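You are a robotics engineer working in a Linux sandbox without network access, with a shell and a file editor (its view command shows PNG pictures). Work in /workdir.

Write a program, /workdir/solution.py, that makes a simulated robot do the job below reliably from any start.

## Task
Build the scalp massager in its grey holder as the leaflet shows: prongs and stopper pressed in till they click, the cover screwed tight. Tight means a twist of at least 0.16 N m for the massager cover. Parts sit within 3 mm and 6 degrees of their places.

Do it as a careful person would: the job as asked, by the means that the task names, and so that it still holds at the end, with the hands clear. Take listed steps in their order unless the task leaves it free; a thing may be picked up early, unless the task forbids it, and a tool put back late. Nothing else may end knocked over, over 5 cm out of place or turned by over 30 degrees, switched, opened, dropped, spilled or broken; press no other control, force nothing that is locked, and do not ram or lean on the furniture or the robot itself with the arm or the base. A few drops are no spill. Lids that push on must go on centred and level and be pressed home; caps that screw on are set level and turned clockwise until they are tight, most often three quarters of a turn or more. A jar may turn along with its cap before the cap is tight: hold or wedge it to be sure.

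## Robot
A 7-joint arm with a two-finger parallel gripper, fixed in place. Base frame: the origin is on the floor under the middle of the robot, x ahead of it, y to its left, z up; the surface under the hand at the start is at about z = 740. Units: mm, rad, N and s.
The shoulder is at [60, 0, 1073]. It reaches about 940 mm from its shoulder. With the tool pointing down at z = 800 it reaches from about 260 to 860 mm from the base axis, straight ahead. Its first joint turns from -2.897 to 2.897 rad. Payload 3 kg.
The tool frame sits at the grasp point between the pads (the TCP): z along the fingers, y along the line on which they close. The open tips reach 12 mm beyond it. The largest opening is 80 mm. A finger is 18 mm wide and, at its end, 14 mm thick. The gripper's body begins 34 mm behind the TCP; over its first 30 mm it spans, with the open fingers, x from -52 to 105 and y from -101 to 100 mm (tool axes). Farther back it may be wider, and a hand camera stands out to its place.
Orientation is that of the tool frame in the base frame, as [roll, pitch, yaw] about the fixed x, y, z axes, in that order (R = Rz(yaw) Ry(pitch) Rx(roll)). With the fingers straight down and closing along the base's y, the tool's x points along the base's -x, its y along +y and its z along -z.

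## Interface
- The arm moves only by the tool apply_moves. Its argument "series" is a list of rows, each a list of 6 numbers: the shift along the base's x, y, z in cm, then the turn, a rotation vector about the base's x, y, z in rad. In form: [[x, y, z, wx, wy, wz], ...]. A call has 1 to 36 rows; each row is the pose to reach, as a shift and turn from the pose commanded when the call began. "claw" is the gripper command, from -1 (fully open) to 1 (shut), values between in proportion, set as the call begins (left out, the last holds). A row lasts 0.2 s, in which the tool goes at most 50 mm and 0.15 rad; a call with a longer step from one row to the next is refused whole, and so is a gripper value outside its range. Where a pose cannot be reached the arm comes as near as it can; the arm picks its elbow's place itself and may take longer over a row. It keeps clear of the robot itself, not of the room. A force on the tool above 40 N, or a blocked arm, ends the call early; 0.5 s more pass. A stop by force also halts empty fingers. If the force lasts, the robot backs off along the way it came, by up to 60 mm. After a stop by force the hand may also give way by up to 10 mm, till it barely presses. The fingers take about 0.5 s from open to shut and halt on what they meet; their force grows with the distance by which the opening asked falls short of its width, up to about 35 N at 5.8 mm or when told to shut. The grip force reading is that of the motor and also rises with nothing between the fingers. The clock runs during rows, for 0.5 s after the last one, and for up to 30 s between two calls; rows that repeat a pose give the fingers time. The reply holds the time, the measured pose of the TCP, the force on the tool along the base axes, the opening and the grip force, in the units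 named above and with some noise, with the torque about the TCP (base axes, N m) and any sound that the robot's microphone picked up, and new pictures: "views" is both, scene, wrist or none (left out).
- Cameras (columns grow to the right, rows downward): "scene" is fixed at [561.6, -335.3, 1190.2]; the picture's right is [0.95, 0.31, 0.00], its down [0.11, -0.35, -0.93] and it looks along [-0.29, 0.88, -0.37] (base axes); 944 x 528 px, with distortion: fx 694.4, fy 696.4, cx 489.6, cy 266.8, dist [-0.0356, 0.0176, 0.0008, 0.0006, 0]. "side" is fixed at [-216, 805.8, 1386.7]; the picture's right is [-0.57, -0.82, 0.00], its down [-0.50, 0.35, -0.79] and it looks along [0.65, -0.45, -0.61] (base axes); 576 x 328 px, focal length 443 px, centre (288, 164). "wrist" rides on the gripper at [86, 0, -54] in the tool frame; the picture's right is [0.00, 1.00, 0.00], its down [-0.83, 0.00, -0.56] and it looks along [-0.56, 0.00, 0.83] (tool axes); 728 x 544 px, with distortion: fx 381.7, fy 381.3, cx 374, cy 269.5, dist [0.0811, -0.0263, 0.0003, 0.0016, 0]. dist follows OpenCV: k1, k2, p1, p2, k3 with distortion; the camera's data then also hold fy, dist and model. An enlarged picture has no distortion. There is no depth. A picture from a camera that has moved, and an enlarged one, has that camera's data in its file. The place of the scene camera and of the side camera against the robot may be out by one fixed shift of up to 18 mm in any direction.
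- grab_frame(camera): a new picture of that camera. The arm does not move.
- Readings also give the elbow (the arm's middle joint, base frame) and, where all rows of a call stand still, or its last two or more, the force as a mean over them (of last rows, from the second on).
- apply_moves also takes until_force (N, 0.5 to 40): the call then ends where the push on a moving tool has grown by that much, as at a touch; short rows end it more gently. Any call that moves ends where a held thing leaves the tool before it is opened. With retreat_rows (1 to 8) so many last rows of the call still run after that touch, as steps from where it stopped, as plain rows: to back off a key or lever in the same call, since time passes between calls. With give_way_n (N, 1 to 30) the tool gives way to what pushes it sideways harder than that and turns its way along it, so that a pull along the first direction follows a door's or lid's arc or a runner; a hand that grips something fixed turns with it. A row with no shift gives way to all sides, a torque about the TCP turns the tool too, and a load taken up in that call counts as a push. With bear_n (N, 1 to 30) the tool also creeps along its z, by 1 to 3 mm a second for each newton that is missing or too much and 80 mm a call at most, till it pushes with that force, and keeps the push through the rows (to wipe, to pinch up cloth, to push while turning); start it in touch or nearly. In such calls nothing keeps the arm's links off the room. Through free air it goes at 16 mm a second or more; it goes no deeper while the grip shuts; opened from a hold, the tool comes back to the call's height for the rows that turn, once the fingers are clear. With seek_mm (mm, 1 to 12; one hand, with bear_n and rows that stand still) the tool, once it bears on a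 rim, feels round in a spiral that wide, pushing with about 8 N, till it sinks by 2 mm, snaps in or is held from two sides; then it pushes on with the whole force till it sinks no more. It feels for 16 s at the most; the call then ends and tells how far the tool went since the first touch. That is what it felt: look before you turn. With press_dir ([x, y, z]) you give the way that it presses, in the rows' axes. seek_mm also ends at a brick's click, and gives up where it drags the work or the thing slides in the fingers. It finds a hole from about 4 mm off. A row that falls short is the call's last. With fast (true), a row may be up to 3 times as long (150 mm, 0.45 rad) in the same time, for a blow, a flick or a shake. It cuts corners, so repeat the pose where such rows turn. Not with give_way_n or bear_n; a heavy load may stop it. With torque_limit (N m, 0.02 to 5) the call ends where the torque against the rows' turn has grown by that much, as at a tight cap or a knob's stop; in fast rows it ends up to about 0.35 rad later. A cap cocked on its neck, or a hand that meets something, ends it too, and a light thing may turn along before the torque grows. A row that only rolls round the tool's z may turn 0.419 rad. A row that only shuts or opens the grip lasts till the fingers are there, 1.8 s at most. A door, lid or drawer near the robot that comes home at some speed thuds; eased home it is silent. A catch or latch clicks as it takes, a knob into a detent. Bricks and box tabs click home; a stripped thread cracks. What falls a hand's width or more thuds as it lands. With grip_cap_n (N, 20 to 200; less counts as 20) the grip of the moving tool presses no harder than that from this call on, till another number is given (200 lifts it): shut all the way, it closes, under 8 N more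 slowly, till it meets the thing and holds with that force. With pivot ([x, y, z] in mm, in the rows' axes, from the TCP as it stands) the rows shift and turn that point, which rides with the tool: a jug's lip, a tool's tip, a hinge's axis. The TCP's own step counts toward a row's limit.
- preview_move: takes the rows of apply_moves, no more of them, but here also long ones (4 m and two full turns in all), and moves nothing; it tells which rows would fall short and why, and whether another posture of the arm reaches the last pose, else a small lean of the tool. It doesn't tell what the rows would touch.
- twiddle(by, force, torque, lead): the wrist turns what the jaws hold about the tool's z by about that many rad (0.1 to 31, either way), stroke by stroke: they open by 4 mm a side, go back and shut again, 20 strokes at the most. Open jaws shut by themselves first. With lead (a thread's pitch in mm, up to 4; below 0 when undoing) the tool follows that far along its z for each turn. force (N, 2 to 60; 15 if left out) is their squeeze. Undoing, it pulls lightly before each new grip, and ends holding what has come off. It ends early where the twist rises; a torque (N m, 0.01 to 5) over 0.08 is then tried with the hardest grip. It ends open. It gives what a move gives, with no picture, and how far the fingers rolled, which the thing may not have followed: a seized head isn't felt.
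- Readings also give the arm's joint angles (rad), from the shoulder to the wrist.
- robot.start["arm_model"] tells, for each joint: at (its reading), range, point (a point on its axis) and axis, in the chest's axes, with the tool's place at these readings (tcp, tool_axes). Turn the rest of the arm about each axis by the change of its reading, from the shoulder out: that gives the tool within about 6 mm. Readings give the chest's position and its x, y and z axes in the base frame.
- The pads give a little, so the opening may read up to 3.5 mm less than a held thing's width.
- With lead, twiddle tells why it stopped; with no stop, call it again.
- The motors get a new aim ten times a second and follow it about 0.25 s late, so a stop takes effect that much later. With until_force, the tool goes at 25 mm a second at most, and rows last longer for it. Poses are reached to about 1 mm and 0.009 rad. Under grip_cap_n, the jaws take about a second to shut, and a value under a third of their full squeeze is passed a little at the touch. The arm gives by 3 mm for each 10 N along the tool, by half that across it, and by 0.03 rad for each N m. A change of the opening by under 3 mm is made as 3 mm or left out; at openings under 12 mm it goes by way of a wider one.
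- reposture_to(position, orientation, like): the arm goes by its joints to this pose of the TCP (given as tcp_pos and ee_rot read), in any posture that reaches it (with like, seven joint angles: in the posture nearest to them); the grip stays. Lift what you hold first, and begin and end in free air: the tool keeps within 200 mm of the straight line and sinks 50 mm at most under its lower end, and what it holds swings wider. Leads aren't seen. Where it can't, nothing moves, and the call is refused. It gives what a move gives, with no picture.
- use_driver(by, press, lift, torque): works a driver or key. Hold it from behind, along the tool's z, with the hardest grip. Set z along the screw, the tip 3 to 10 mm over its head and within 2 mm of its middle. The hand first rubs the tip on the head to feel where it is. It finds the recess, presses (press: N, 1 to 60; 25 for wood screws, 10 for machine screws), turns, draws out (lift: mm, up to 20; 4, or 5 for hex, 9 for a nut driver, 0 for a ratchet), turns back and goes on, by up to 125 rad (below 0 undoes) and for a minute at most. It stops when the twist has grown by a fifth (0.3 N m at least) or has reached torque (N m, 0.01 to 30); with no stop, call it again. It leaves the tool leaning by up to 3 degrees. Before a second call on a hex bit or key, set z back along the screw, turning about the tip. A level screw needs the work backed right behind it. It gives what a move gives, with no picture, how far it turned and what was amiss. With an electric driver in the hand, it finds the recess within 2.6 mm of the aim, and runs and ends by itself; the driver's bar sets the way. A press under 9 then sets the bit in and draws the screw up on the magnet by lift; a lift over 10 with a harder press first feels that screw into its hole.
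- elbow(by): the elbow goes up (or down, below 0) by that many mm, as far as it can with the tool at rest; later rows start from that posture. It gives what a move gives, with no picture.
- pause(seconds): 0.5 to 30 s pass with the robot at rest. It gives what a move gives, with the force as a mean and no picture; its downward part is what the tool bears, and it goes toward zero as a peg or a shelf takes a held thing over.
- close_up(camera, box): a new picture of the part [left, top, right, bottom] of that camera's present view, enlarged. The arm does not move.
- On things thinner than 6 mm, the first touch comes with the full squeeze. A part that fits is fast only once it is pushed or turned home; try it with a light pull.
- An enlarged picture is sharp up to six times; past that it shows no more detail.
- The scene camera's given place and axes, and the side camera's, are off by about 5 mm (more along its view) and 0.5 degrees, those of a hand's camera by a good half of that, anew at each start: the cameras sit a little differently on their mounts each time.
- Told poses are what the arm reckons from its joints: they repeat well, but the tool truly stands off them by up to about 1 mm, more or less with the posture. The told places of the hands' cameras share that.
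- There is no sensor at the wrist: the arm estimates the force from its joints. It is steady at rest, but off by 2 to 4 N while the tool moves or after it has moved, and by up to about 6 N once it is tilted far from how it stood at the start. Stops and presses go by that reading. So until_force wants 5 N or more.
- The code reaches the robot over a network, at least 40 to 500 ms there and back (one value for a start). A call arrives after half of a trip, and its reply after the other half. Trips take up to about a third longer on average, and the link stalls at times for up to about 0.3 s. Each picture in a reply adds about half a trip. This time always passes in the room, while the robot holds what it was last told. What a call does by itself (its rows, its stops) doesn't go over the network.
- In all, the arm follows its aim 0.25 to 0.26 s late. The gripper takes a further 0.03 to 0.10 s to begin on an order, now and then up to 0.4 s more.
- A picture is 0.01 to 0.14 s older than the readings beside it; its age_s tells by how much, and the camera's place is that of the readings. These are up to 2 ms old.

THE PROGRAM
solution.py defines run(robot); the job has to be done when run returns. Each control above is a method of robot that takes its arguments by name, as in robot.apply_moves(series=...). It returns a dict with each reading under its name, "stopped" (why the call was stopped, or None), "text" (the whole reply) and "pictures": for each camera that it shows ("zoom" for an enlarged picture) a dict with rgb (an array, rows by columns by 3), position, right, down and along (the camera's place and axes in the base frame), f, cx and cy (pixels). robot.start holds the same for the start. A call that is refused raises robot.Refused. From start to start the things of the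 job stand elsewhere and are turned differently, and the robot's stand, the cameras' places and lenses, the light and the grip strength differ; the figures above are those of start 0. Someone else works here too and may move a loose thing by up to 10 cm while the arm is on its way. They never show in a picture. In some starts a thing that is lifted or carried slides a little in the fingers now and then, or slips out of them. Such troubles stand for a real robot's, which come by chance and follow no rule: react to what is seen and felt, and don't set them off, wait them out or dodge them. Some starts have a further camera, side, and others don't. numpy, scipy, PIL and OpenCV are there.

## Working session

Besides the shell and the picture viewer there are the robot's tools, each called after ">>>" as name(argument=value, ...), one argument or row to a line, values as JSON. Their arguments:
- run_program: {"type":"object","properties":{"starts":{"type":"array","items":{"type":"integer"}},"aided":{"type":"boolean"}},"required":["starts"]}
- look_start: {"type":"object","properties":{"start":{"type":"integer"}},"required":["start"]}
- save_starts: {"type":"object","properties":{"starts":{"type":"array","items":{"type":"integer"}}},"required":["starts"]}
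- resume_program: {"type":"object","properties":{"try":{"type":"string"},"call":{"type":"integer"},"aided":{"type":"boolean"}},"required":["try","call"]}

Start 0 reads:
time_s: 0.0
tcp_pos: [374.9, 307.4, 1069.5]
ee_rot: [3.141, -0.002, -3.14]
ft_force: [0.0, 0.0, 0.0]
ft_torque: [0.0, 0.0, 0.0]
opening: 80.0
gripper_force: 0.1
joint angles: [0.747, -0.319, 0.024, 2.419, 0.009, 1.044, 0.764]
elbow: [42.9, -12.9, 1399.0]
chest position: [-0.1, 0.0, 1072.9]
chest axes: [[1.0, 0.0, 0.0], [0.0, 1.0, 0.0], [0.0, 0.0, 1.0]]
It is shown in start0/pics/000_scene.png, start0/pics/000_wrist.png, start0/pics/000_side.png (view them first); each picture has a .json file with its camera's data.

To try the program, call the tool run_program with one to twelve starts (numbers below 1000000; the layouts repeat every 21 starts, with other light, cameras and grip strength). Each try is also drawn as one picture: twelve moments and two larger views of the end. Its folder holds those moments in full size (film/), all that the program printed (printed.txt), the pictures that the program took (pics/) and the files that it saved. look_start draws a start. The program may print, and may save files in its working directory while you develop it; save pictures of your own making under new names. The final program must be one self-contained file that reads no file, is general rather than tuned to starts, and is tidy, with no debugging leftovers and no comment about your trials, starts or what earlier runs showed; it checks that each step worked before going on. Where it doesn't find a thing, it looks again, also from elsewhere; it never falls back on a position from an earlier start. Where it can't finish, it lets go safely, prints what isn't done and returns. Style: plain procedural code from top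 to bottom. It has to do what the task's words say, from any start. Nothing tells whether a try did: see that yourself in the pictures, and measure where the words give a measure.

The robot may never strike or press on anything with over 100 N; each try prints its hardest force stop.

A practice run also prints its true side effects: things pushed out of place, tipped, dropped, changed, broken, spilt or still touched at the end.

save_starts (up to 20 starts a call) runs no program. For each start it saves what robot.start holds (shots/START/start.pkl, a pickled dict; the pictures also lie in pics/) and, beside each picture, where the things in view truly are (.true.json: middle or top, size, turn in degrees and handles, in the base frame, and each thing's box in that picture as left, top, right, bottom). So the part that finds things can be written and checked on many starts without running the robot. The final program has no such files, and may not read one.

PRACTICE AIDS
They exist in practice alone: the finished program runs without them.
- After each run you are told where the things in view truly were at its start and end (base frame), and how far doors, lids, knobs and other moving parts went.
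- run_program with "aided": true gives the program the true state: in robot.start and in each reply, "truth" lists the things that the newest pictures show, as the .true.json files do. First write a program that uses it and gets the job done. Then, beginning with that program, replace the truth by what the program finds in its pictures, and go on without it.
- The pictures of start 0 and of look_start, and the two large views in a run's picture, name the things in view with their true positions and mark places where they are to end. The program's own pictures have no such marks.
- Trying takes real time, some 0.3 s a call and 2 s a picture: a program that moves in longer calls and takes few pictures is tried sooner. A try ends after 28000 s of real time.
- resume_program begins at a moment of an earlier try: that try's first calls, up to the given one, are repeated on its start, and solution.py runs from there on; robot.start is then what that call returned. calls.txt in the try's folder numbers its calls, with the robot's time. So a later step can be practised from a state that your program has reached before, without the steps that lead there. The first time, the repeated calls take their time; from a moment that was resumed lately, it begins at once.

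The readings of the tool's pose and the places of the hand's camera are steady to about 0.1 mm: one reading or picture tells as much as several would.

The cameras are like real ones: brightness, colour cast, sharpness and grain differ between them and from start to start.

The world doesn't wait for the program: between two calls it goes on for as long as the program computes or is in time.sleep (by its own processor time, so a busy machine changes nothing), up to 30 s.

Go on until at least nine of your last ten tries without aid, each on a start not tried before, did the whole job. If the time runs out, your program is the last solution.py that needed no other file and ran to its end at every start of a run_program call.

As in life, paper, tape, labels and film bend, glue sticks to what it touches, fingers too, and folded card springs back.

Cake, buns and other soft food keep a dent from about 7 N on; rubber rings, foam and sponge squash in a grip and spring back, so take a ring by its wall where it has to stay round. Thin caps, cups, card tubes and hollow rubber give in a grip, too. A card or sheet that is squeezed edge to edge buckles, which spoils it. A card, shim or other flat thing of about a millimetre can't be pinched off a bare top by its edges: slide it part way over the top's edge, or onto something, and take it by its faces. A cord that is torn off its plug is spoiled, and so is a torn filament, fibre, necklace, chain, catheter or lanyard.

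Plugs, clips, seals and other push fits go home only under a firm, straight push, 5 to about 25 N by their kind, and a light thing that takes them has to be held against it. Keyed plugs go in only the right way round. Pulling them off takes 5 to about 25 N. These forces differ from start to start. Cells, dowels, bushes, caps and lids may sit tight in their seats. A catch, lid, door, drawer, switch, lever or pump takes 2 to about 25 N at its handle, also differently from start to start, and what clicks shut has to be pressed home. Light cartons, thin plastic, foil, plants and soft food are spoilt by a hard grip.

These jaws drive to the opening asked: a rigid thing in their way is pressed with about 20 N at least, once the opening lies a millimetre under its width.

```bash
cd /workdir; ls -laR . | head -50; cat start0/pics/*.json; nproc; free -g; python3 -c "import cv2, scipy, numpy; print(cv2.__version__, scipy.__version__, numpy.__version__)"; pip list 2>/dev/null
```

```text
.:
total 16
drwxr-xr-x  4 agent agent 4096 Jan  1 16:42 .
drwxr-xr-x 22 root  root  4096 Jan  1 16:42 ..
drwxr-xr-x  2 agent agent 4096 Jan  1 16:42 pics
drwxr-xr-x  3 agent agent 4096 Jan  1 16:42 start0

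./pics:
total 8
drwxr-xr-x 2 agent agent 4096 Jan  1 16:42 .
drwxr-xr-x 4 agent agent 4096 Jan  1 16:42 ..

./start0:
total 12
drwxr-xr-x 3 agent agent 4096 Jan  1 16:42 .
drwxr-xr-x 4 agent agent 4096 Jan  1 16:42 ..
drwxr-xr-x 2 agent agent 4096 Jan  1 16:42 pics

./start0/pics:
total 1632
drwxr-xr-x 2 agent agent   4096 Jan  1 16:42 .
drwxr-xr-x 3 agent agent   4096 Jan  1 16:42 ..
-rw-r--r-- 1 agent agent    274 Jan  1  1970 000_scene.json
-rw-r--r-- 1 agent agent 781915 Jan  1  1970 000_scene.png
-rw-r--r-- 1 agent agent    197 Jan  1  1970 000_side.json
-rw-r--r-- 1 agent agent 307383 Jan  1  1970 000_side.png
-rw-r--r-- 1 agent agent    272 Jan  1  1970 000_wrist.json
-rw-r--r-- 1 agent agent 556444 Jan  1  1970 000_wrist.png
{"position": [561.6, -335.3, 1190.2], "right": [0.9506, 0.3105, 0.0], "down": [0.1148, -0.3516, -0.9291], "along": [-0.2885, 0.8832, -0.3698], "f": 694.4, "cx": 489.6, "cy": 266.8, "fy": 696.4, "dist": [-0.0356, 0.0176, 0.0008, 0.0006, 0], "model": "radial", "age_s": 0.068}{"position": [-216.0, 805.8, 1386.7], "right": [-0.5696, -0.8219, 0.0], "down": [-0.5006, 0.347, -0.7931], "along": [0.6519, -0.4518, -0.6091], "f": 442.6, "cx": 288.0, "cy": 164.0, "age_s": 0.087}{"position": [289.5, 307.0, 1124.6], "right": [-0.0012, 1.0, -0.0002], "down": [0.8273, 0.0011, 0.5618], "along": [0.5618, 0.0004, -0.8273], "f": 381.7, "cx": 374.0, "cy": 269.5, "fy": 381.3, "dist": [0.0811, -0.0263, 0.0003, 0.0016, 0], "model": "radial", "age_s": 0.014}2
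               total        used        free      shared  buff/cache   available
Mem:               3           0           3           0           0           3
Swap:              0           0           0
4.12.0 1.16.1 2.3.5
```

View /workdir/start0/pics/000_scene.png

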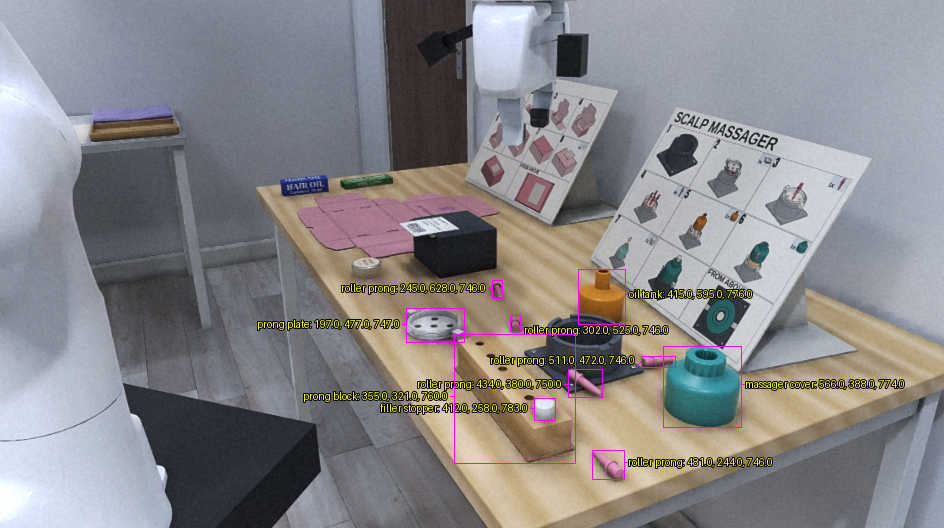

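View /workdir/start0/pics/000_wrist.png

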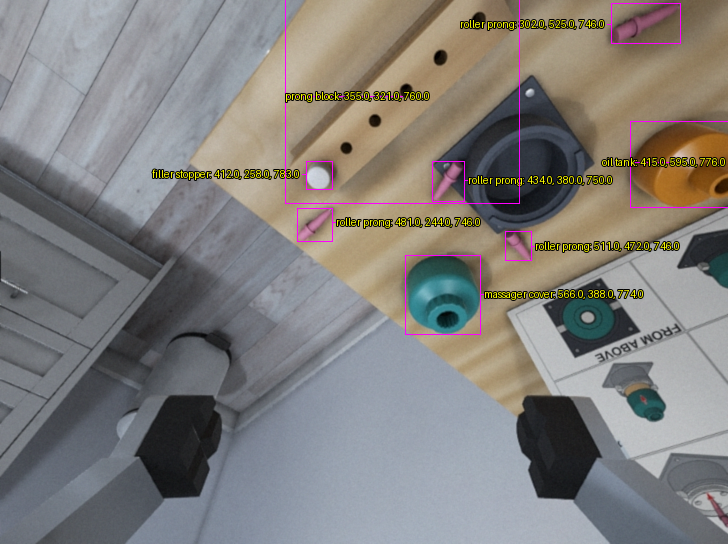

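View /workdir/start0/pics/000_side.png

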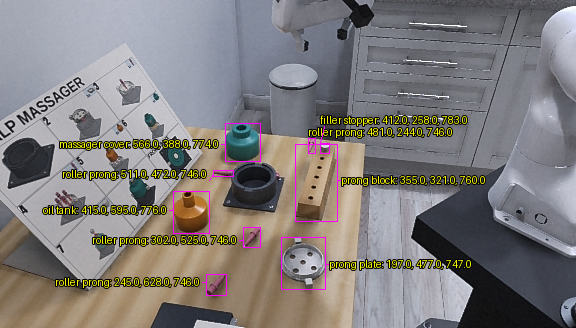

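>>> save_starts(
  starts=[0,1,2,3,4,5,6,7,8,9,10,11,12,13,14,15,16,17,18,19],
)

```text
shots/0: start.pkl, pics/000_scene.true.json, pics/000_wrist.true.json, pics/000_side.true.json
shots/1: start.pkl, pics/000_scene.true.json, pics/000_wrist.true.json, pics/000_side.true.json
shots/2: start.pkl, pics/000_scene.true.json, pics/000_wrist.true.json, pics/000_side.true.json
shots/3: start.pkl, pics/000_scene.true.json, pics/000_wrist.true.json, pics/000_side.true.json
shots/4: start.pkl, pics/000_scene.true.json, pics/000_wrist.true.json, pics/000_side.true.json
shots/5: start.pkl, pics/000_scene.true.json, pics/000_wrist.true.json, pics/000_side.true.json
shots/6: start.pkl, pics/000_scene.true.json, pics/000_wrist.true.json, pics/000_side.true.json
shots/7: start.pkl, pics/000_scene.true.json, pics/000_wrist.true.json, pics/000_side.true.json
shots/8: start.pkl, pics/000_scene.true.json, pics/000_wrist.true.json, pics/000_side.true.json
shots/9: start.pkl, pics/000_scene.true.json, pics/000_wrist.true.json, pics/000_side.true.json
shots/10: start.pkl, pics/000_scene.true.json, pics/000_wrist.true.json, pics/000_side.true.json
shots/11: start.pkl, pics/000_scene.true.json, pics/000_wrist.true.json, pics/000_side.true.json
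shots/12: start.pkl, pics/000_scene.true.json, pics/000_wrist.true.json, pics/000_side.true.json
shots/13: start.pkl, pics/000_scene.true.json, pics/000_wrist.true.json, pics/000_side.true.json
shots/14: start.pkl, pics/000_scene.true.json, pics/000_wrist.true.json, pics/000_side.true.json
shots/15: start.pkl, pics/000_scene.true.json, pics/000_wrist.true.json, pics/000_side.true.json
shots/16: start.pkl, pics/000_scene.true.json, pics/000_wrist.true.json, pics/000_side.true.json
shots/17: start.pkl, pics/000_scene.true.json, pics/000_wrist.true.json, pics/000_side.true.json
shots/18: start.pkl, pics/000_scene.true.json, pics/000_wrist.true.json, pics/000_side.true.json
shots/19: start.pkl, pics/000_scene.true.json, pics/000_wrist.true.json, pics/000_side.true.json
```

```bash
cd /workdir; cat > solution.py <<'EOF'
import numpy as np
from PIL import Image
def run(robot):
    print({k:v for k,v in robot.start.items() if k!='pictures'})
    for i,box in enumerate([[580,95,880,375],[650,125,790,210],[740,140,880,230],[610,175,750,260],[700,195,840,290],[590,225,730,310],[660,260,800,350],[440,280,760,490]]):
        r=robot.close_up(camera='scene',box=box)
        p=r['pictures']['zoom']
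        print(p['rgb'].shape,{k:v for k,v in p.items() if k!='rgb'})
    print(r['text'])
EOF
```

```text
(no output)
```

>>> run_program(
  starts=[0],
  aided=true,
)

```text
start 0: the program ran to its end; ended at 4 s after 8 calls; force stops 0; side effects: none; picture: runs/002_start0/film.png
truly, at the start (base frame, mm): prong plate middle [197.0, 477.0, 747.0], turned -25.0 degrees; oil tank middle [415.0, 595.0, 776.0], turned -129.0 degrees; roller prong middle [481.0, 244.0, 746.0], turned -164.0 degrees; roller prong middle [245.0, 628.0, 746.0], turned -127.0 degrees; roller prong middle [302.0, 525.0, 746.0], turned 178.0 degrees; roller prong middle [434.0, 380.0, 750.0], turned -23.0 degrees; roller prong middle [511.0, 472.0, 746.0], turned -23.0 degrees; massager cover middle [566.0, 388.0, 774.0], turned 173.0 degrees; filler stopper middle [412.0, 258.0, 783.0], turned 132.0 degrees; prong block middle [355.0, 321.0, 760.0], turned -48.0 degrees
truly, at the end (base frame, mm): prong plate middle [197.0, 477.0, 747.0], turned -25.0 degrees; oil tank middle [415.0, 595.0, 776.0], turned -129.0 degrees; roller prong middle [481.0, 244.0, 746.0], turned -164.0 degrees; roller prong middle [245.0, 628.0, 746.0], turned -127.0 degrees; roller prong middle [302.0, 525.0, 746.0], turned 178.0 degrees; roller prong middle [434.0, 380.0, 750.0], turned -23.0 degrees; roller prong middle [511.0, 472.0, 746.0], turned -23.0 degrees; massager cover middle [566.0, 388.0, 774.0], turned 173.0 degrees; filler stopper middle [412.0, 258.0, 783.0], turned 132.0 degrees; prong block middle [355.0, 321.0, 760.0], turned -48.0 degrees
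[-12.8, -67.5, 300.0], [43.3, -12.8, 325.9], [311.7, 246.5, 203.5], [311.7, 246.5, 203.5], [375.1, 307.4, 96.4]], 'axis': [[0.0, 0.0, 1.0], [-0.6796, 0.7336, 0.0], [-0.2304, -0.2135, 0.9494], [-0.6964, 0.7176, -0.0077], [0.6224, 0.5986, -0.5042], [-0.6931, 0.7209, 0.0003], [-0.001, -0.0006, -1.0]], 'slides': [False, False, False, False, False, False, False], 'tcp': [375.0, 307.3, -3.6], 'tool_axes': [[-1.0, -0.0011, 0.001], [-0.0011, 1.0, -0.0006], [-0.001, -0.0006, -1.0]]}}
(523, 944, 3) {'position': array([ 561.6, -335.3, 1190.2]), 'right': array([0.9506, 0.3105, 0.    ]), 'down': array([ 0.1148, -0.3516, -0.9291]), 'along': array([-0.2885,  0.8832, -0.3698]), 'f': 1287.6, 'cx': 22.4, 'cy': 321.4, 'age_s': 0.048}
(523, 944, 3) {'position': array([ 561.6, -335.3, 1190.2]), 'right': array([0.9506, 0.3105, 0.    ]), 'down': array([ 0.1148, -0.3516, -0.9291]), 'along': array([-0.2885,  0.8832, -0.3698]), 'f': 4234.0, 'cx': -940.0, 'cy': 869.2, 'age_s': 0.067}
(523, 944, 3) {'position': array([ 561.6, -335.3, 1190.2]), 'right': array([0.9506, 0.3105, 0.    ]), 'down': array([ 0.1148, -0.3516, -0.9291]), 'along': array([-0.2885,  0.8832, -0.3698]), 'f': 3993.3, 'cx': -1384.5, 'cy': 735.5, 'age_s': 0.091}
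(523, 944, 3) {'position': array([ 561.6, -335.3, 1190.2]), 'right': array([0.9506, 0.3105, 0.    ]), 'down': array([ 0.1148, -0.3516, -0.9291]), 'along': array([-0.2885,  0.8832, -0.3698]), 'f': 4259.3, 'cx': -700.0, 'cy': 564.5, 'age_s': 0.086}
(523, 944, 3) {'position': array([ 561.6, -335.3, 1190.2]), 'right': array([0.9506, 0.3105, 0.    ]), 'down': array([ 0.1148, -0.3516, -0.9291]), 'along': array([-0.2885,  0.8832, -0.3698]), 'f': 3805.4, 'cx': -1073.5, 'cy': 396.2, 'age_s': 0.091}
(523, 944, 3) {'position': array([ 561.6, -335.3, 1190.2]), 'right': array([0.9506, 0.3105, 0.    ]), 'down': array([ 0.1148, -0.3516, -0.9291]), 'along': array([-0.2885,  0.8832, -0.3698]), 'f': 4272.1, 'cx': -579.1, 'cy': 257.5, 'age_s': 0.086}
(523, 944, 3) {'position': array([ 561.6, -335.3, 1190.2]), 'right': array([0.9506, 0.3105, 0.    ]), 'down': array([ 0.1148, -0.3516, -0.9291]), 'along': array([-0.2885,  0.8832, -0.3698]), 'f': 4023.4, 'cx': -927.0, 'cy': 40.2, 'age_s': 0.081}
(523, 944, 3) {'position': array([ 561.6, -335.3, 1190.2]), 'right': array([0.9506, 0.3105, 0.    ]), 'down': array([ 0.1148, -0.3516, -0.9291]), 'along': array([-0.2885,  0.8832, -0.3698]), 'f': 1722.9, 'cx': 196.1, 'cy': -32.7, 'age_s': 0.065}
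2.48 times; it has an f, cx and cy of its own
```

```bash
cd /workdir; ls -R runs; cat runs/002_start0/printed.txt | head -5; cat runs/002_start0/calls.txt; cat shots/0/pics/000_scene.true.json
```

```text
runs:
002_start0

runs/002_start0:
calls.txt
film
film.png
pics
printed.txt
solution.py

runs/002_start0/film:
00_0s.png
01_0s.png
02_0s.png
03_0s.png
04_0s.png
05_0s.png
06_4s.png
07_4s.png
08_4s.png
09_4s.png
10_4s.png
11_4s.png

runs/002_start0/pics:
000_scene.json
000_scene.png
000_side.json
000_side.png
000_wrist.json
000_wrist.png
001_zoom.json
001_zoom.png
002_zoom.json
002_zoom.png
003_zoom.json
003_zoom.png
004_zoom.json
004_zoom.png
005_zoom.json
005_zoom.png
006_zoom.json
006_zoom.png
007_zoom.json
007_zoom.png
008_zoom.json
008_zoom.png
{'stopped': None, 'text': 'time_s: 0.0\ntcp_pos: [374.9, 307.4, 1069.5]\nee_rot: [3.141, -0.002, -3.14]\nft_force: [0.0, 0.0, 0.0]\nft_torque: [0.0, 0.0, 0.0]\nopening: 80.0\ngripper_force: 0.1\njoint angles: [0.747, -0.319, 0.024, 2.419, 0.009, 1.044, 0.764]\nelbow: [42.9, -12.9, 1399.0]\nchest position: [-0.1, 0.0, 1072.9]\nchest axes: [[1.0, 0.0, 0.0], [0.0, 1.0, 0.0], [0.0, 0.0, 1.0]]', 'time_s': 0.0, 'tcp_pos': [374.9, 307.4, 1069.5], 'ee_rot': [3.141, -0.002, -3.14], 'ft_force': [0.0, 0.0, 0.0], 'ft_torque': [0.0, 0.0, 0.0], 'opening': 80.0, 'gripper_force': 0.1, 'joint angles': [0.747, -0.319, 0.024, 2.419, 0.009, 1.044, 0.764], 'elbow': [42.9, -12.9, 1399.0], 'chest position': [-0.1, 0.0, 1072.9], 'chest axes': [[1.0, 0.0, 0.0], [0.0, 1.0, 0.0], [0.0, 0.0, 1.0]], 'truth': [{'name': 'prong plate', 'centre': [197.0, 477.0, 747.0], 'size': [112.0, 81.0, 15.0], 'yaw': -25.0, 'tilt': 0, 'foot_top_z': [740.0, 755.0]}, {'name': 'oil tank', 'centre': [415.0, 595.0, 776.0], 'size': [68.0, 68.0, 72.0], 'yaw': -129.0, 'tilt':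 0, 'foot_top_z': [740.0, 812.0]}, {'name': 'roller prong', 'centre': [481.0, 244.0, 746.0], 'size': [14.0, 14.0, 49.0], 'yaw': -164.0, 'tilt': 83, 'foot_top_z': [734.0, 758.0]}, {'name': 'roller prong', 'centre': [245.0, 628.0, 746.0], 'size': [14.0, 14.0, 49.0], 'yaw': -127.0, 'tilt': 83, 'foot_top_z': [734.0, 758.0]}, {'name': 'roller prong', 'centre': [302.0, 525.0, 746.0], 'size': [14.0, 14.0, 49.0], 'yaw': 178.0, 'tilt': 83, 'foot_top_z': [734.0, 758.0]}, {'name': 'roller prong', 'centre': [434.0, 380.0, 750.0], 'size': [14.0, 14.0, 49.0], 'yaw': -23.0, 'tilt': 73, 'foot_top_z': [737.0, 764.0]}, {'name': 'roller prong', 'centre': [511.0, 472.0, 746.0], 'size': [14.0, 14.0, 49.0], 'yaw': -23.0, 'tilt': 83, 'foot_top_z': [734.0, 758.0]}, {'name': 'massager cover', 'centre': [566.0, 388.0, 774.0], 'size': [82.0, 82.0, 68.0], 'yaw': 173.0, 'tilt': 0, 'foot_top_z': [740.0, 808.0]}, {'name': 'filler stopper', 'centre': [412.0, 258.0, 783.0], 'size': [21.0, 21.0, 22.0], 'yaw': 132.0, 'tilt': 0, 'foot_top_z': [772.0, 794.0]}, {'name': 'prong block', 'centre': [355.0, 321.0, 760.0], 'size': [210.0, 56.0, 40.0], 'yaw': -48.0, 'tilt': 0, 'foot_top_z': [740.0, 780.0]}], 'arm_model': {'at': [0.74718, -0.31957, 0.02443, 2.41868, 0.00925, 1.04353, 0.76463], 'range': [[-2.86234, 2.86234], [-1.72788, 1.72788], [-2.86234, 2.86234], [0.10472, 3.03687], [-2.86234, 2.86234], [-0.57596, 3.12414], [-3.64774, 2.07694]], 'point': [[60.0, 0.0, 0.0], [60.0, 0.0, 0.0], [-12.8, -67.5, 300.0], [43.3, -12.8, 325.9], [311.7, 246.5, 203.5], [311.7, 246.5, 203.5], [375.1, 307.4, 96.4]], 'axis': [[0.0, 0.0, 1.0], [-0.6796, 0.7336, 0.0], [-0.2304, -0.2135, 0.9494], [-0.6964, 0.7176, -0.0077], [0.6224, 0.5986, -0.5042], [-0.6931, 0.7209, 0.0003], [-0.001, -0.0006, -1.0]], 'slides': [False, False, False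, False, False, False, False], 'tcp': [375.0, 307.3, -3.6], 'tool_axes': [[-1.0, -0.0011, 0.001], [-0.0011, 1.0, -0.0006], [-0.001, -0.0006, -1.0]]}}
(523, 944, 3) {'position': array([ 561.6, -335.3, 1190.2]), 'right': array([0.9506, 0.3105, 0.    ]), 'down': array([ 0.1148, -0.3516, -0.9291]), 'along': array([-0.2885,  0.8832, -0.3698]), 'f': 1287.6, 'cx': 22.4, 'cy': 321.4, 'age_s': 0.048}
(523, 944, 3) {'position': array([ 561.6, -335.3, 1190.2]), 'right': array([0.9506, 0.3105, 0.    ]), 'down': array([ 0.1148, -0.3516, -0.9291]), 'along': array([-0.2885,  0.8832, -0.3698]), 'f': 4234.0, 'cx': -940.0, 'cy': 869.2, 'age_s': 0.067}
(523, 944, 3) {'position': array([ 561.6, -335.3, 1190.2]), 'right': array([0.9506, 0.3105, 0.    ]), 'down': array([ 0.1148, -0.3516, -0.9291]), 'along': array([-0.2885,  0.8832, -0.3698]), 'f': 3993.3, 'cx': -1384.5, 'cy': 735.5, 'age_s': 0.091}
(523, 944, 3) {'position': array([ 561.6, -335.3, 1190.2]), 'right': array([0.9506, 0.3105, 0.    ]), 'down': array([ 0.1148, -0.3516, -0.9291]), 'along': array([-0.2885,  0.8832, -0.3698]), 'f': 4259.3, 'cx': -700.0, 'cy': 564.5, 'age_s': 0.086}
1 0.2 s close_up
2 0.7 s close_up
3 1.2 s close_up
4 1.7 s close_up
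5 2.4 s close_up
6 2.8 s close_up
7 3.3 s close_up
8 3.7 s close_up
{"time_s": 0.0, "things": [{"name": "prong plate", "centre": [197.0, 477.0, 747.0], "size": [112.0, 81.0, 15.0], "yaw": -25.0, "tilt": 0, "foot_top_z": [740.0, 755.0], "box": [406, 308, 464, 342]}, {"name": "oil tank", "centre": [415.0, 595.0, 776.0], "size": [68.0, 68.0, 72.0], "yaw": -129.0, "tilt": 0, "foot_top_z": [740.0, 812.0], "box": [578, 269, 625, 324]}, {"name": "roller prong", "centre": [481.0, 244.0, 746.0], "size": [14.0, 14.0, 49.0], "yaw": -164.0, "tilt": 83, "foot_top_z": [734.0, 758.0], "box": [592, 450, 624, 479]}, {"name": "roller prong", "centre": [245.0, 628.0, 746.0], "size": [14.0, 14.0, 49.0], "yaw": -127.0, "tilt": 83, "foot_top_z": [734.0, 758.0], "box": [492, 280, 502, 298]}, {"name": "roller prong", "centre": [302.0, 525.0, 746.0], "size": [14.0, 14.0, 49.0], "yaw": 178.0, "tilt": 83, "foot_top_z": [734.0, 758.0], "box": [510, 315, 520, 331]}, {"name": "roller prong", "centre": [434.0, 380.0, 750.0], "size": [14.0, 14.0, 49.0], "yaw": -23.0, "tilt": 73, "foot_top_z": [737.0, 764.0], "box": [568, 369, 602, 397]}, {"name": "roller prong", "centre": [511.0, 472.0, 746.0], "size": [14.0, 14.0, 49.0], "yaw": -23.0, "tilt": 83, "foot_top_z": [734.0, 758.0], "box": [641, 356, 675, 367]}, {"name": "massager cover", "centre": [566.0, 388.0, 774.0], "size": [82.0, 82.0, 68.0], "yaw": 173.0, "tilt": 0, "foot_top_z": [740.0, 808.0], "box": [663, 346, 741, 427]}, {"name": "filler stopper", "centre": [412.0, 258.0, 783.0], "size": [21.0, 21.0, 22.0], "yaw": 132.0, "tilt": 0, "foot_top_z": [772.0, 794.0], "box": [534, 398, 555, 420]}, {"name": "prong block", "centre": [355.0, 321.0, 760.0], "size": [210.0, 56.0, 40.0], "yaw": -48.0, "tilt": 0, "foot_top_z": [740.0, 780.0], "box": [454, 334,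 575, 463]}]}
```

View /workdir/runs/002_start0/pics/001_zoom.png

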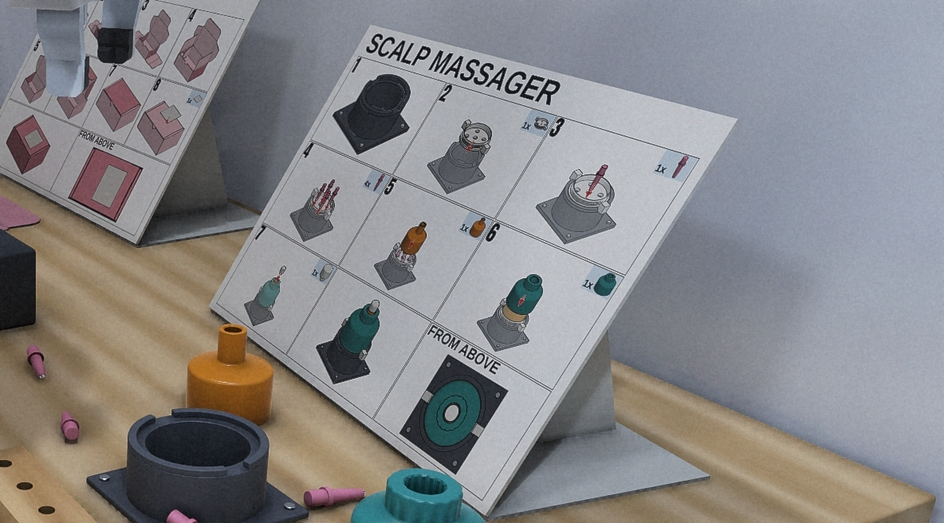

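View /workdir/runs/002_start0/pics/002_zoom.png

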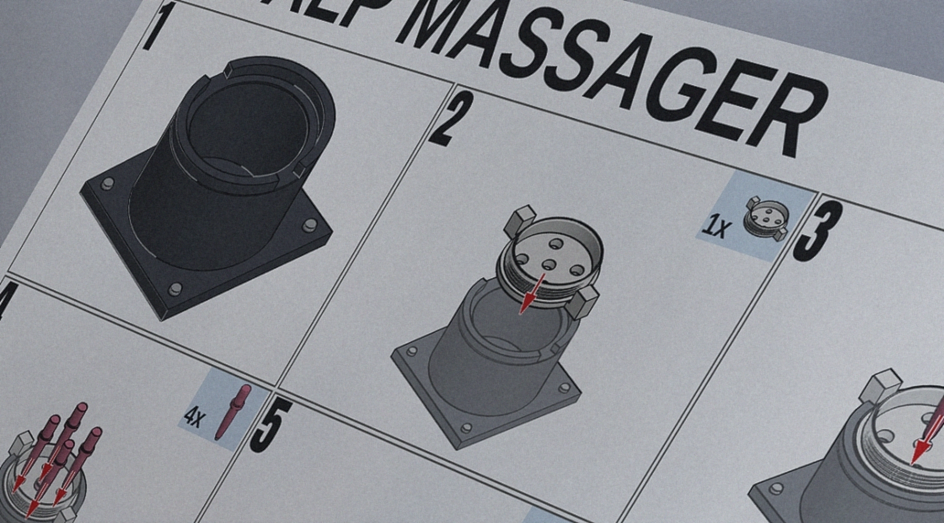

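View /workdir/runs/002_start0/pics/003_zoom.png

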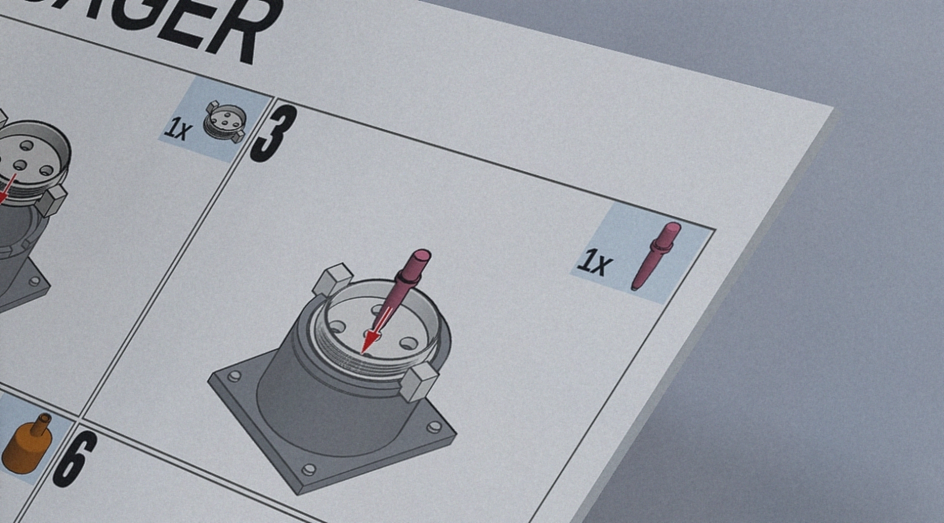

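View /workdir/runs/002_start0/pics/004_zoom.png

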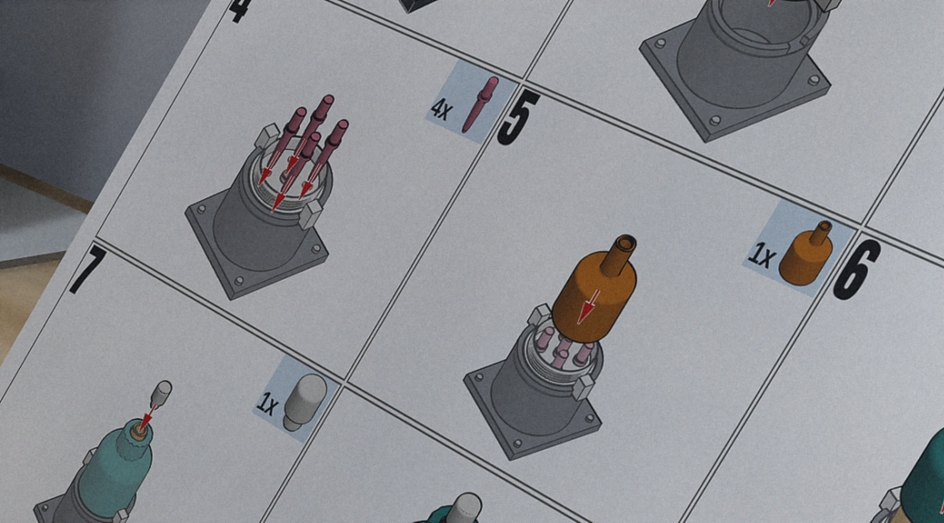

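View /workdir/runs/002_start0/pics/005_zoom.png

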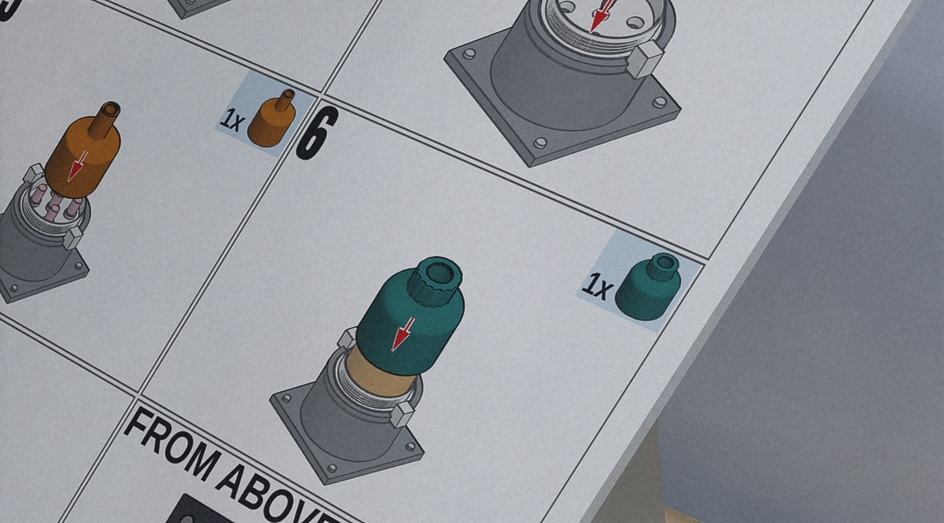

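View /workdir/runs/002_start0/pics/006_zoom.png

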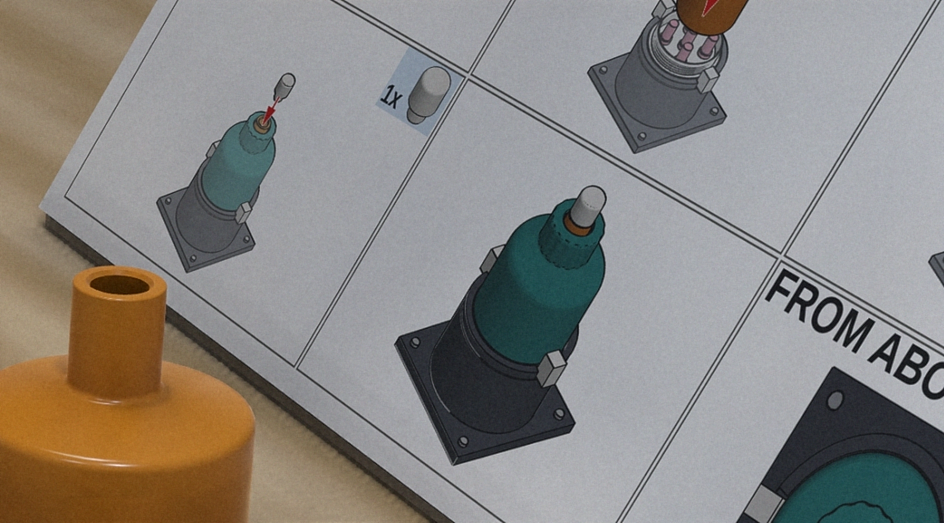

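View /workdir/runs/002_start0/pics/008_zoom.png

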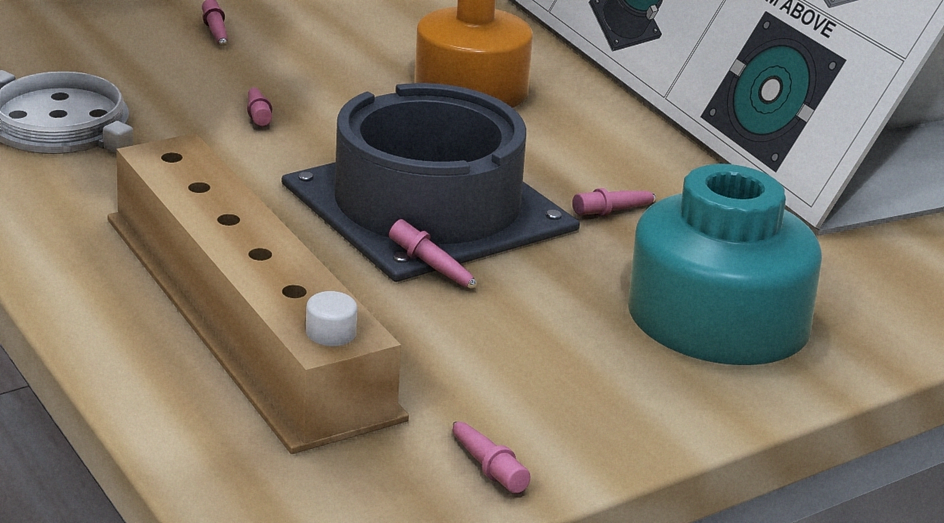

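```bash
cd /workdir; cat > /tmp/m.py <<'EOF'
import pickle, json, numpy as np, cv2, glob
ims=[]
for s in range(20):
    d=pickle.load(open(f'shots/{s}/start.pkl','rb'))
    print(s,d['tcp_pos'],d['ee_rot'],d['joint angles'],list(d['pictures']), d['chest position'])
    th={}
    for f in glob.glob(f'shots/{s}/pics/*.true.json'):
        for t in json.load(open(f))['things']:
            th[(t['name'],tuple(t['centre']))]=t
    for k in sorted(th):
        t=th[k]; print('    ',t['name'],t['centre'],t['size'],t['yaw'],t['tilt'],t['foot_top_z'])
    ims.append(d['pictures']['scene']['rgb'])
    print('    ',{k:(v['rgb'].shape,v['position'],v['f']) for k,v in d['pictures'].items()})
for j in range(0,20,4):
    a=[cv2.resize(i,(944,528)) for i in ims[j:j+4]]
    cv2.imwrite(f'/tmp/sc{j}.png',np.vstack([np.hstack(a[:2]),np.hstack(a[2:])])[:,:,::-1])
EOF
python3 /tmp/m.py
```

```text
0 [374.9, 307.4, 1069.5] [3.141, -0.002, -3.14] [0.747, -0.319, 0.024, 2.419, 0.009, 1.044, 0.764] ['scene', 'wrist', 'side'] [-0.1, 0.0, 1072.9]
     filler stopper [412.0, 258.0, 783.0] [21.0, 21.0, 22.0] 132.0 0 [772.0, 794.0]
     massager cover [566.0, 388.0, 774.0] [82.0, 82.0, 68.0] 173.0 0 [740.0, 808.0]
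     oil tank [415.0, 595.0, 776.0] [68.0, 68.0, 72.0] -129.0 0 [740.0, 812.0]
     prong block [355.0, 321.0, 760.0] [210.0, 56.0, 40.0] -48.0 0 [740.0, 780.0]
     prong plate [197.0, 477.0, 747.0] [112.0, 81.0, 15.0] -25.0 0 [740.0, 755.0]
     roller prong [245.0, 628.0, 746.0] [14.0, 14.0, 49.0] -127.0 83 [734.0, 758.0]
     roller prong [302.0, 525.0, 746.0] [14.0, 14.0, 49.0] 178.0 83 [734.0, 758.0]
     roller prong [434.0, 380.0, 750.0] [14.0, 14.0, 49.0] -23.0 73 [737.0, 764.0]
     roller prong [481.0, 244.0, 746.0] [14.0, 14.0, 49.0] -164.0 83 [734.0, 758.0]
     roller prong [511.0, 472.0, 746.0] [14.0, 14.0, 49.0] -23.0 83 [734.0, 758.0]
     {'scene': ((528, 944, 3), array([ 561.6, -335.3, 1190.2]), 694.4), 'wrist': ((544, 728, 3), array([ 289.5,  307. , 1124.6]), 381.7), 'side': ((328, 576, 3), array([-216. ,  805.8, 1386.7]), 442.6)}
1 [452.3, -134.6, 1027.8] [3.142, 0.002, -3.14] [-0.04, -0.365, -0.286, 2.559, -0.124, 0.935, -0.234] ['scene', 'wrist', 'side'] [0.1, 0.0, 1072.9]
     filler stopper [665.0, -175.0, 783.0] [21.0, 21.0, 22.0] 90.0 0 [772.0, 794.0]
     massager cover [757.0, -164.0, 774.0] [82.0, 82.0, 68.0] -168.0 0 [740.0, 808.0]
     oil tank [918.0, 177.0, 776.0] [68.0, 68.0, 72.0] 79.0 0 [740.0, 812.0]
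     prong block [665.0, -90.0, 760.0] [210.0, 56.0, 40.0] -90.0 0 [740.0, 780.0]
     prong plate [786.0, 187.0, 747.0] [112.0, 81.0, 15.0] 93.0 0 [740.0, 755.0]
     roller prong [620.0, -98.0, 746.0] [14.0, 14.0, 49.0] -34.0 83 [734.0, 758.0]
     roller prong [724.0, 8.0, 746.0] [14.0, 14.0, 49.0] 155.0 83 [734.0, 758.0]
     roller prong [849.0, 48.0, 747.0] [14.0, 14.0, 49.0] 151.0 79 [734.0, 760.0]
     roller prong [882.0, -126.0, 746.0] [14.0, 14.0, 49.0] 167.0 83 [734.0, 758.0]
     {'scene': ((528, 944, 3), array([ 201.7, -584.8, 1228.1]), 694.4), 'wrist': ((544, 728, 3), array([ 366.5, -134.7, 1082.5]), 381.7), 'side': ((328, 576, 3), array([ 548. ,  679.9, 1405. ]), 450.6)}
2 [160.3, 368.4, 1044.5] [-3.141, 0.0, 3.142] [1.306, -0.482, 0.0, 2.627, 0.0, 0.997, 1.306] ['scene', 'wrist', 'side'] [0.0, 0.1, 1072.9]
     filler stopper [364.0, 525.0, 783.0] [21.0, 21.0, 22.0] -179.0 0 [772.0, 794.0]
     massager cover [398.0, 616.0, 774.0] [82.0, 82.0, 68.0] 9.0 0 [740.0, 808.0]
     oil tank [321.0, 763.0, 776.0] [68.0, 68.0, 72.0] -161.0 0 [740.0, 812.0]
     prong block [279.0, 523.0, 760.0] [210.0, 56.0, 40.0] 1.0 0 [740.0, 780.0]
     prong plate [31.0, 570.0, 747.0] [112.0, 81.0, 15.0] 2.0 0 [740.0, 755.0]
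     roller prong [95.0, 456.0, 746.0] [14.0, 14.0, 49.0] -168.0 83 [734.0, 758.0]
     roller prong [152.0, 753.0, 746.0] [14.0, 14.0, 49.0] 9.0 83 [734.0, 758.0]
     roller prong [224.0, 767.0, 746.0] [14.0, 14.0, 49.0] 118.0 83 [734.0, 758.0]
     roller prong [402.0, 473.0, 746.0] [14.0, 14.0, 49.0] -39.0 83 [734.0, 758.0]
     roller prong [414.0, 528.0, 746.0] [14.0, 14.0, 49.0] 68.0 83 [734.0, 758.0]
     {'scene': ((528, 944, 3), array([ 997.1,  444.2, 1126. ]), 694.4), 'wrist': ((544, 728, 3), array([  73.7,  368.3, 1099.4]), 381.7), 'side': ((328, 576, 3), array([ 642.5,  223.5, 1554. ]), 422.1)}
3 [196.2, 364.2, 1014.3] [-3.141, 0.0, 3.138] [1.19, -0.414, 0.023, 2.655, 0.012, 0.899, 1.206] ['scene', 'wrist', 'side'] [-0.1, 0.1, 1073.1]
     filler stopper [385.0, 383.0, 783.0] [21.0, 21.0, 22.0] 133.0 0 [772.0, 794.0]
     massager cover [431.0, 496.0, 774.0] [82.0, 82.0, 68.0] 152.0 0 [740.0, 808.0]
     oil tank [300.0, 718.0, 776.0] [68.0, 68.0, 72.0] -150.0 0 [740.0, 812.0]
     prong block [326.0, 445.0, 760.0] [210.0, 56.0, 40.0] -47.0 0 [740.0, 780.0]
     prong plate [106.0, 657.0, 747.0] [112.0, 81.0, 15.0] -80.0 0 [740.0, 755.0]
     roller prong [231.0, 623.0, 746.0] [14.0, 14.0, 49.0] -137.0 83 [734.0, 758.0]
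     roller prong [367.0, 296.0, 746.0] [14.0, 14.0, 49.0] -29.0 83 [734.0, 758.0]
     roller prong [472.0, 600.0, 746.0] [14.0, 14.0, 49.0] 67.0 83 [734.0, 758.0]
     roller prong [502.0, 583.0, 746.0] [14.0, 14.0, 49.0] 16.0 83 [734.0, 758.0]
     roller prong [582.0, 523.0, 746.0] [14.0, 14.0, 49.0] 106.0 83 [734.0, 758.0]
     {'scene': ((528, 944, 3), array([ 531. , -211.6, 1274.9]), 673.5), 'wrist': ((544, 728, 3), array([ 110.1,  364.9, 1068.8]), 381.7), 'side': ((328, 576, 3), array([-306. ,  899. , 1463.5]), 400.9)}
4 [423.4, 237.0, 1062.2] [-3.141, 0.0, 3.14] [0.546, -0.332, 0.03, 2.45, 0.012, 1.023, 0.571] ['scene', 'wrist', 'side'] [0.4, 0.1, 1073.1]
     filler stopper [591.0, 478.0, 783.0] [21.0, 21.0, 22.0] 173.0 0 [772.0, 794.0]
     massager cover [562.0, 708.0, 774.0] [82.0, 82.0, 68.0] 92.0 0 [740.0, 808.0]
     oil tank [144.0, 701.0, 776.0] [68.0, 68.0, 72.0] -91.0 0 [740.0, 812.0]
     prong block [506.0, 488.0, 760.0] [210.0, 56.0, 40.0] -7.0 0 [740.0, 780.0]
     prong plate [302.0, 546.0, 747.0] [112.0, 81.0, 15.0] -156.0 0 [740.0, 755.0]
     roller prong [219.0, 652.0, 746.0] [14.0, 14.0, 49.0] -47.0 83 [734.0, 758.0]
     roller prong [297.0, 670.0, 746.0] [14.0, 14.0, 49.0] 138.0 83 [734.0, 758.0]
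     roller prong [337.0, 735.0, 746.0] [14.0, 14.0, 49.0] -115.0 83 [734.0, 758.0]
     roller prong [445.0, 451.0, 746.0] [14.0, 14.0, 49.0] -74.0 83 [734.0, 758.0]
     roller prong [538.0, 535.0, 746.0] [14.0, 14.0, 49.0] 133.0 82 [734.0, 758.0]
     {'scene': ((528, 944, 3), array([1068.5,  260.5, 1202.3]), 694.4), 'wrist': ((544, 728, 3), array([ 337.5,  237.3, 1116.9]), 381.7), 'side': ((328, 576, 3), array([-407.5,  108.1, 1690.9]), 450.6)}
5 [182.5, 345.3, 1094.6] [-3.142, 0.0, -3.141] [1.223, -0.586, 0.007, 2.574, 0.003, 1.154, 1.227] ['scene', 'wrist', 'side'] [0.1, 0.0, 1073.0]
     filler stopper [284.0, 425.0, 783.0] [21.0, 21.0, 22.0] 45.0 0 [772.0, 794.0]
     massager cover [421.0, 213.0, 774.0] [82.0, 82.0, 68.0] 134.0 0 [740.0, 808.0]
     oil tank [657.0, 485.0, 776.0] [68.0, 68.0, 72.0] -82.0 0 [740.0, 812.0]
     prong block [344.0, 486.0, 760.0] [210.0, 56.0, 40.0] -135.0 0 [740.0, 780.0]
     prong plate [531.0, 602.0, 747.0] [112.0, 81.0, 15.0] -71.0 0 [740.0, 755.0]
     roller prong [331.0, 343.0, 746.0] [14.0, 14.0, 49.0] -165.0 83 [734.0, 758.0]
     roller prong [512.0, 360.0, 752.0] [14.0, 14.0, 49.0] 58.0 81 [741.0, 763.0]
     roller prong [516.0, 265.0, 746.0] [14.0, 14.0, 49.0] -91.0 83 [734.0, 758.0]
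     roller prong [599.0, 344.0, 746.0] [14.0, 14.0, 49.0] -8.0 83 [734.0, 758.0]
     roller prong [604.0, 410.0, 746.0] [14.0, 14.0, 49.0] 171.0 83 [734.0, 758.0]
     {'scene': ((528, 944, 3), array([ 500.1, 1219.1, 1043.6]), 691.0), 'wrist': ((544, 728, 3), array([  96.3,  344.6, 1149.2]), 381.7), 'side': ((328, 576, 3), array([ 399.2, 1212.3, 1762.4]), 450.6)}
6 [413.0, 116.8, 1006.8] [3.141, 0.0, 3.14] [0.302, -0.459, 0.017, 2.714, 0.01, 0.885, 0.314] ['scene', 'wrist', 'side'] [0.1, -0.1, 1073.0]
     filler stopper [417.0, 382.0, 783.0] [21.0, 21.0, 22.0] 135.0 0 [772.0, 794.0]
     massager cover [493.0, 464.0, 774.0] [82.0, 82.0, 68.0] -21.0 0 [740.0, 808.0]
     oil tank [248.0, 806.0, 776.0] [68.0, 68.0, 72.0] 101.0 0 [740.0, 812.0]
     prong block [357.0, 442.0, 760.0] [210.0, 56.0, 40.0] -45.0 0 [740.0, 780.0]
     prong plate [259.0, 632.0, 747.0] [112.0, 81.0, 15.0] -62.0 0 [740.0, 755.0]
     roller prong [260.0, 444.0, 746.0] [14.0, 14.0, 49.0] -137.0 83 [734.0, 758.0]
     roller prong [363.0, 746.0, 746.0] [14.0, 14.0, 49.0] -50.0 83 [734.0, 758.0]
     roller prong [368.0, 367.0, 746.0] [14.0, 14.0, 49.0] 107.0 83 [734.0, 758.0]
     roller prong [382.0, 490.0, 746.0] [14.0, 14.0, 49.0] -118.0 83 [734.0, 758.0]
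     roller prong [532.0, 640.0, 746.0] [14.0, 14.0, 49.0] -20.0 83 [734.0, 758.0]
     {'scene': ((528, 944, 3), array([-341.8,  934.9, 1183.4]), 694.4), 'wrist': ((544, 728, 3), array([ 326.4,  117.6, 1061.5]), 381.7), 'side': ((328, 576, 3), array([ 617. ,    4.1, 1553.9]), 450.6)}
7 [197.0, 505.1, 1025.4] [3.141, 0.0, -3.141] [1.299, -0.021, 0.007, 2.218, 0.0, 0.944, 1.307] ['scene', 'wrist', 'side'] [-0.1, 0.1, 1073.0]
     address label [-25.0, 463.0, 815.0] [76.0, 80.0, 0.0] 0.0 0 [814.0, 816.0]
     balm tin [-45.0, 355.0, 750.0] [51.0, 51.0, 21.0] 0.0 0 [740.0, 761.0]
     filler stopper [525.0, 365.0, 783.0] [21.0, 21.0, 22.0] 180.0 0 [772.0, 794.0]
     label feeder [-25.0, 506.0, 777.0] [120.0, 118.0, 75.0] 0.0 0 [740.0, 815.0]
     massager cover [538.0, 582.0, 774.0] [82.0, 82.0, 68.0] -117.0 0 [740.0, 808.0]
     massager leaflet [348.0, 768.0, 873.0] [420.0, 193.0, 265.0] 2.0 0 [740.0, 1005.0]
     oil tank [253.0, 584.0, 776.0] [68.0, 68.0, 72.0] -177.0 0 [740.0, 812.0]Traceback (most recent call last):
  File "/tmp/m.py", line 11, in <module>
    t=th[k]; print('    ',t['name'],t['centre'],t['size'],t['yaw'],t['tilt'],t['foot_top_z'])
                                                ~^^^^^^^^
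KeyError: 'size'
```

View /tmp/sc0.png

```text
The path /tmp/sc0.png does not exist. Please provide a valid path.
```

View /tmp/sc4.png

```text
The path /tmp/sc4.png does not exist. Please provide a valid path.
```

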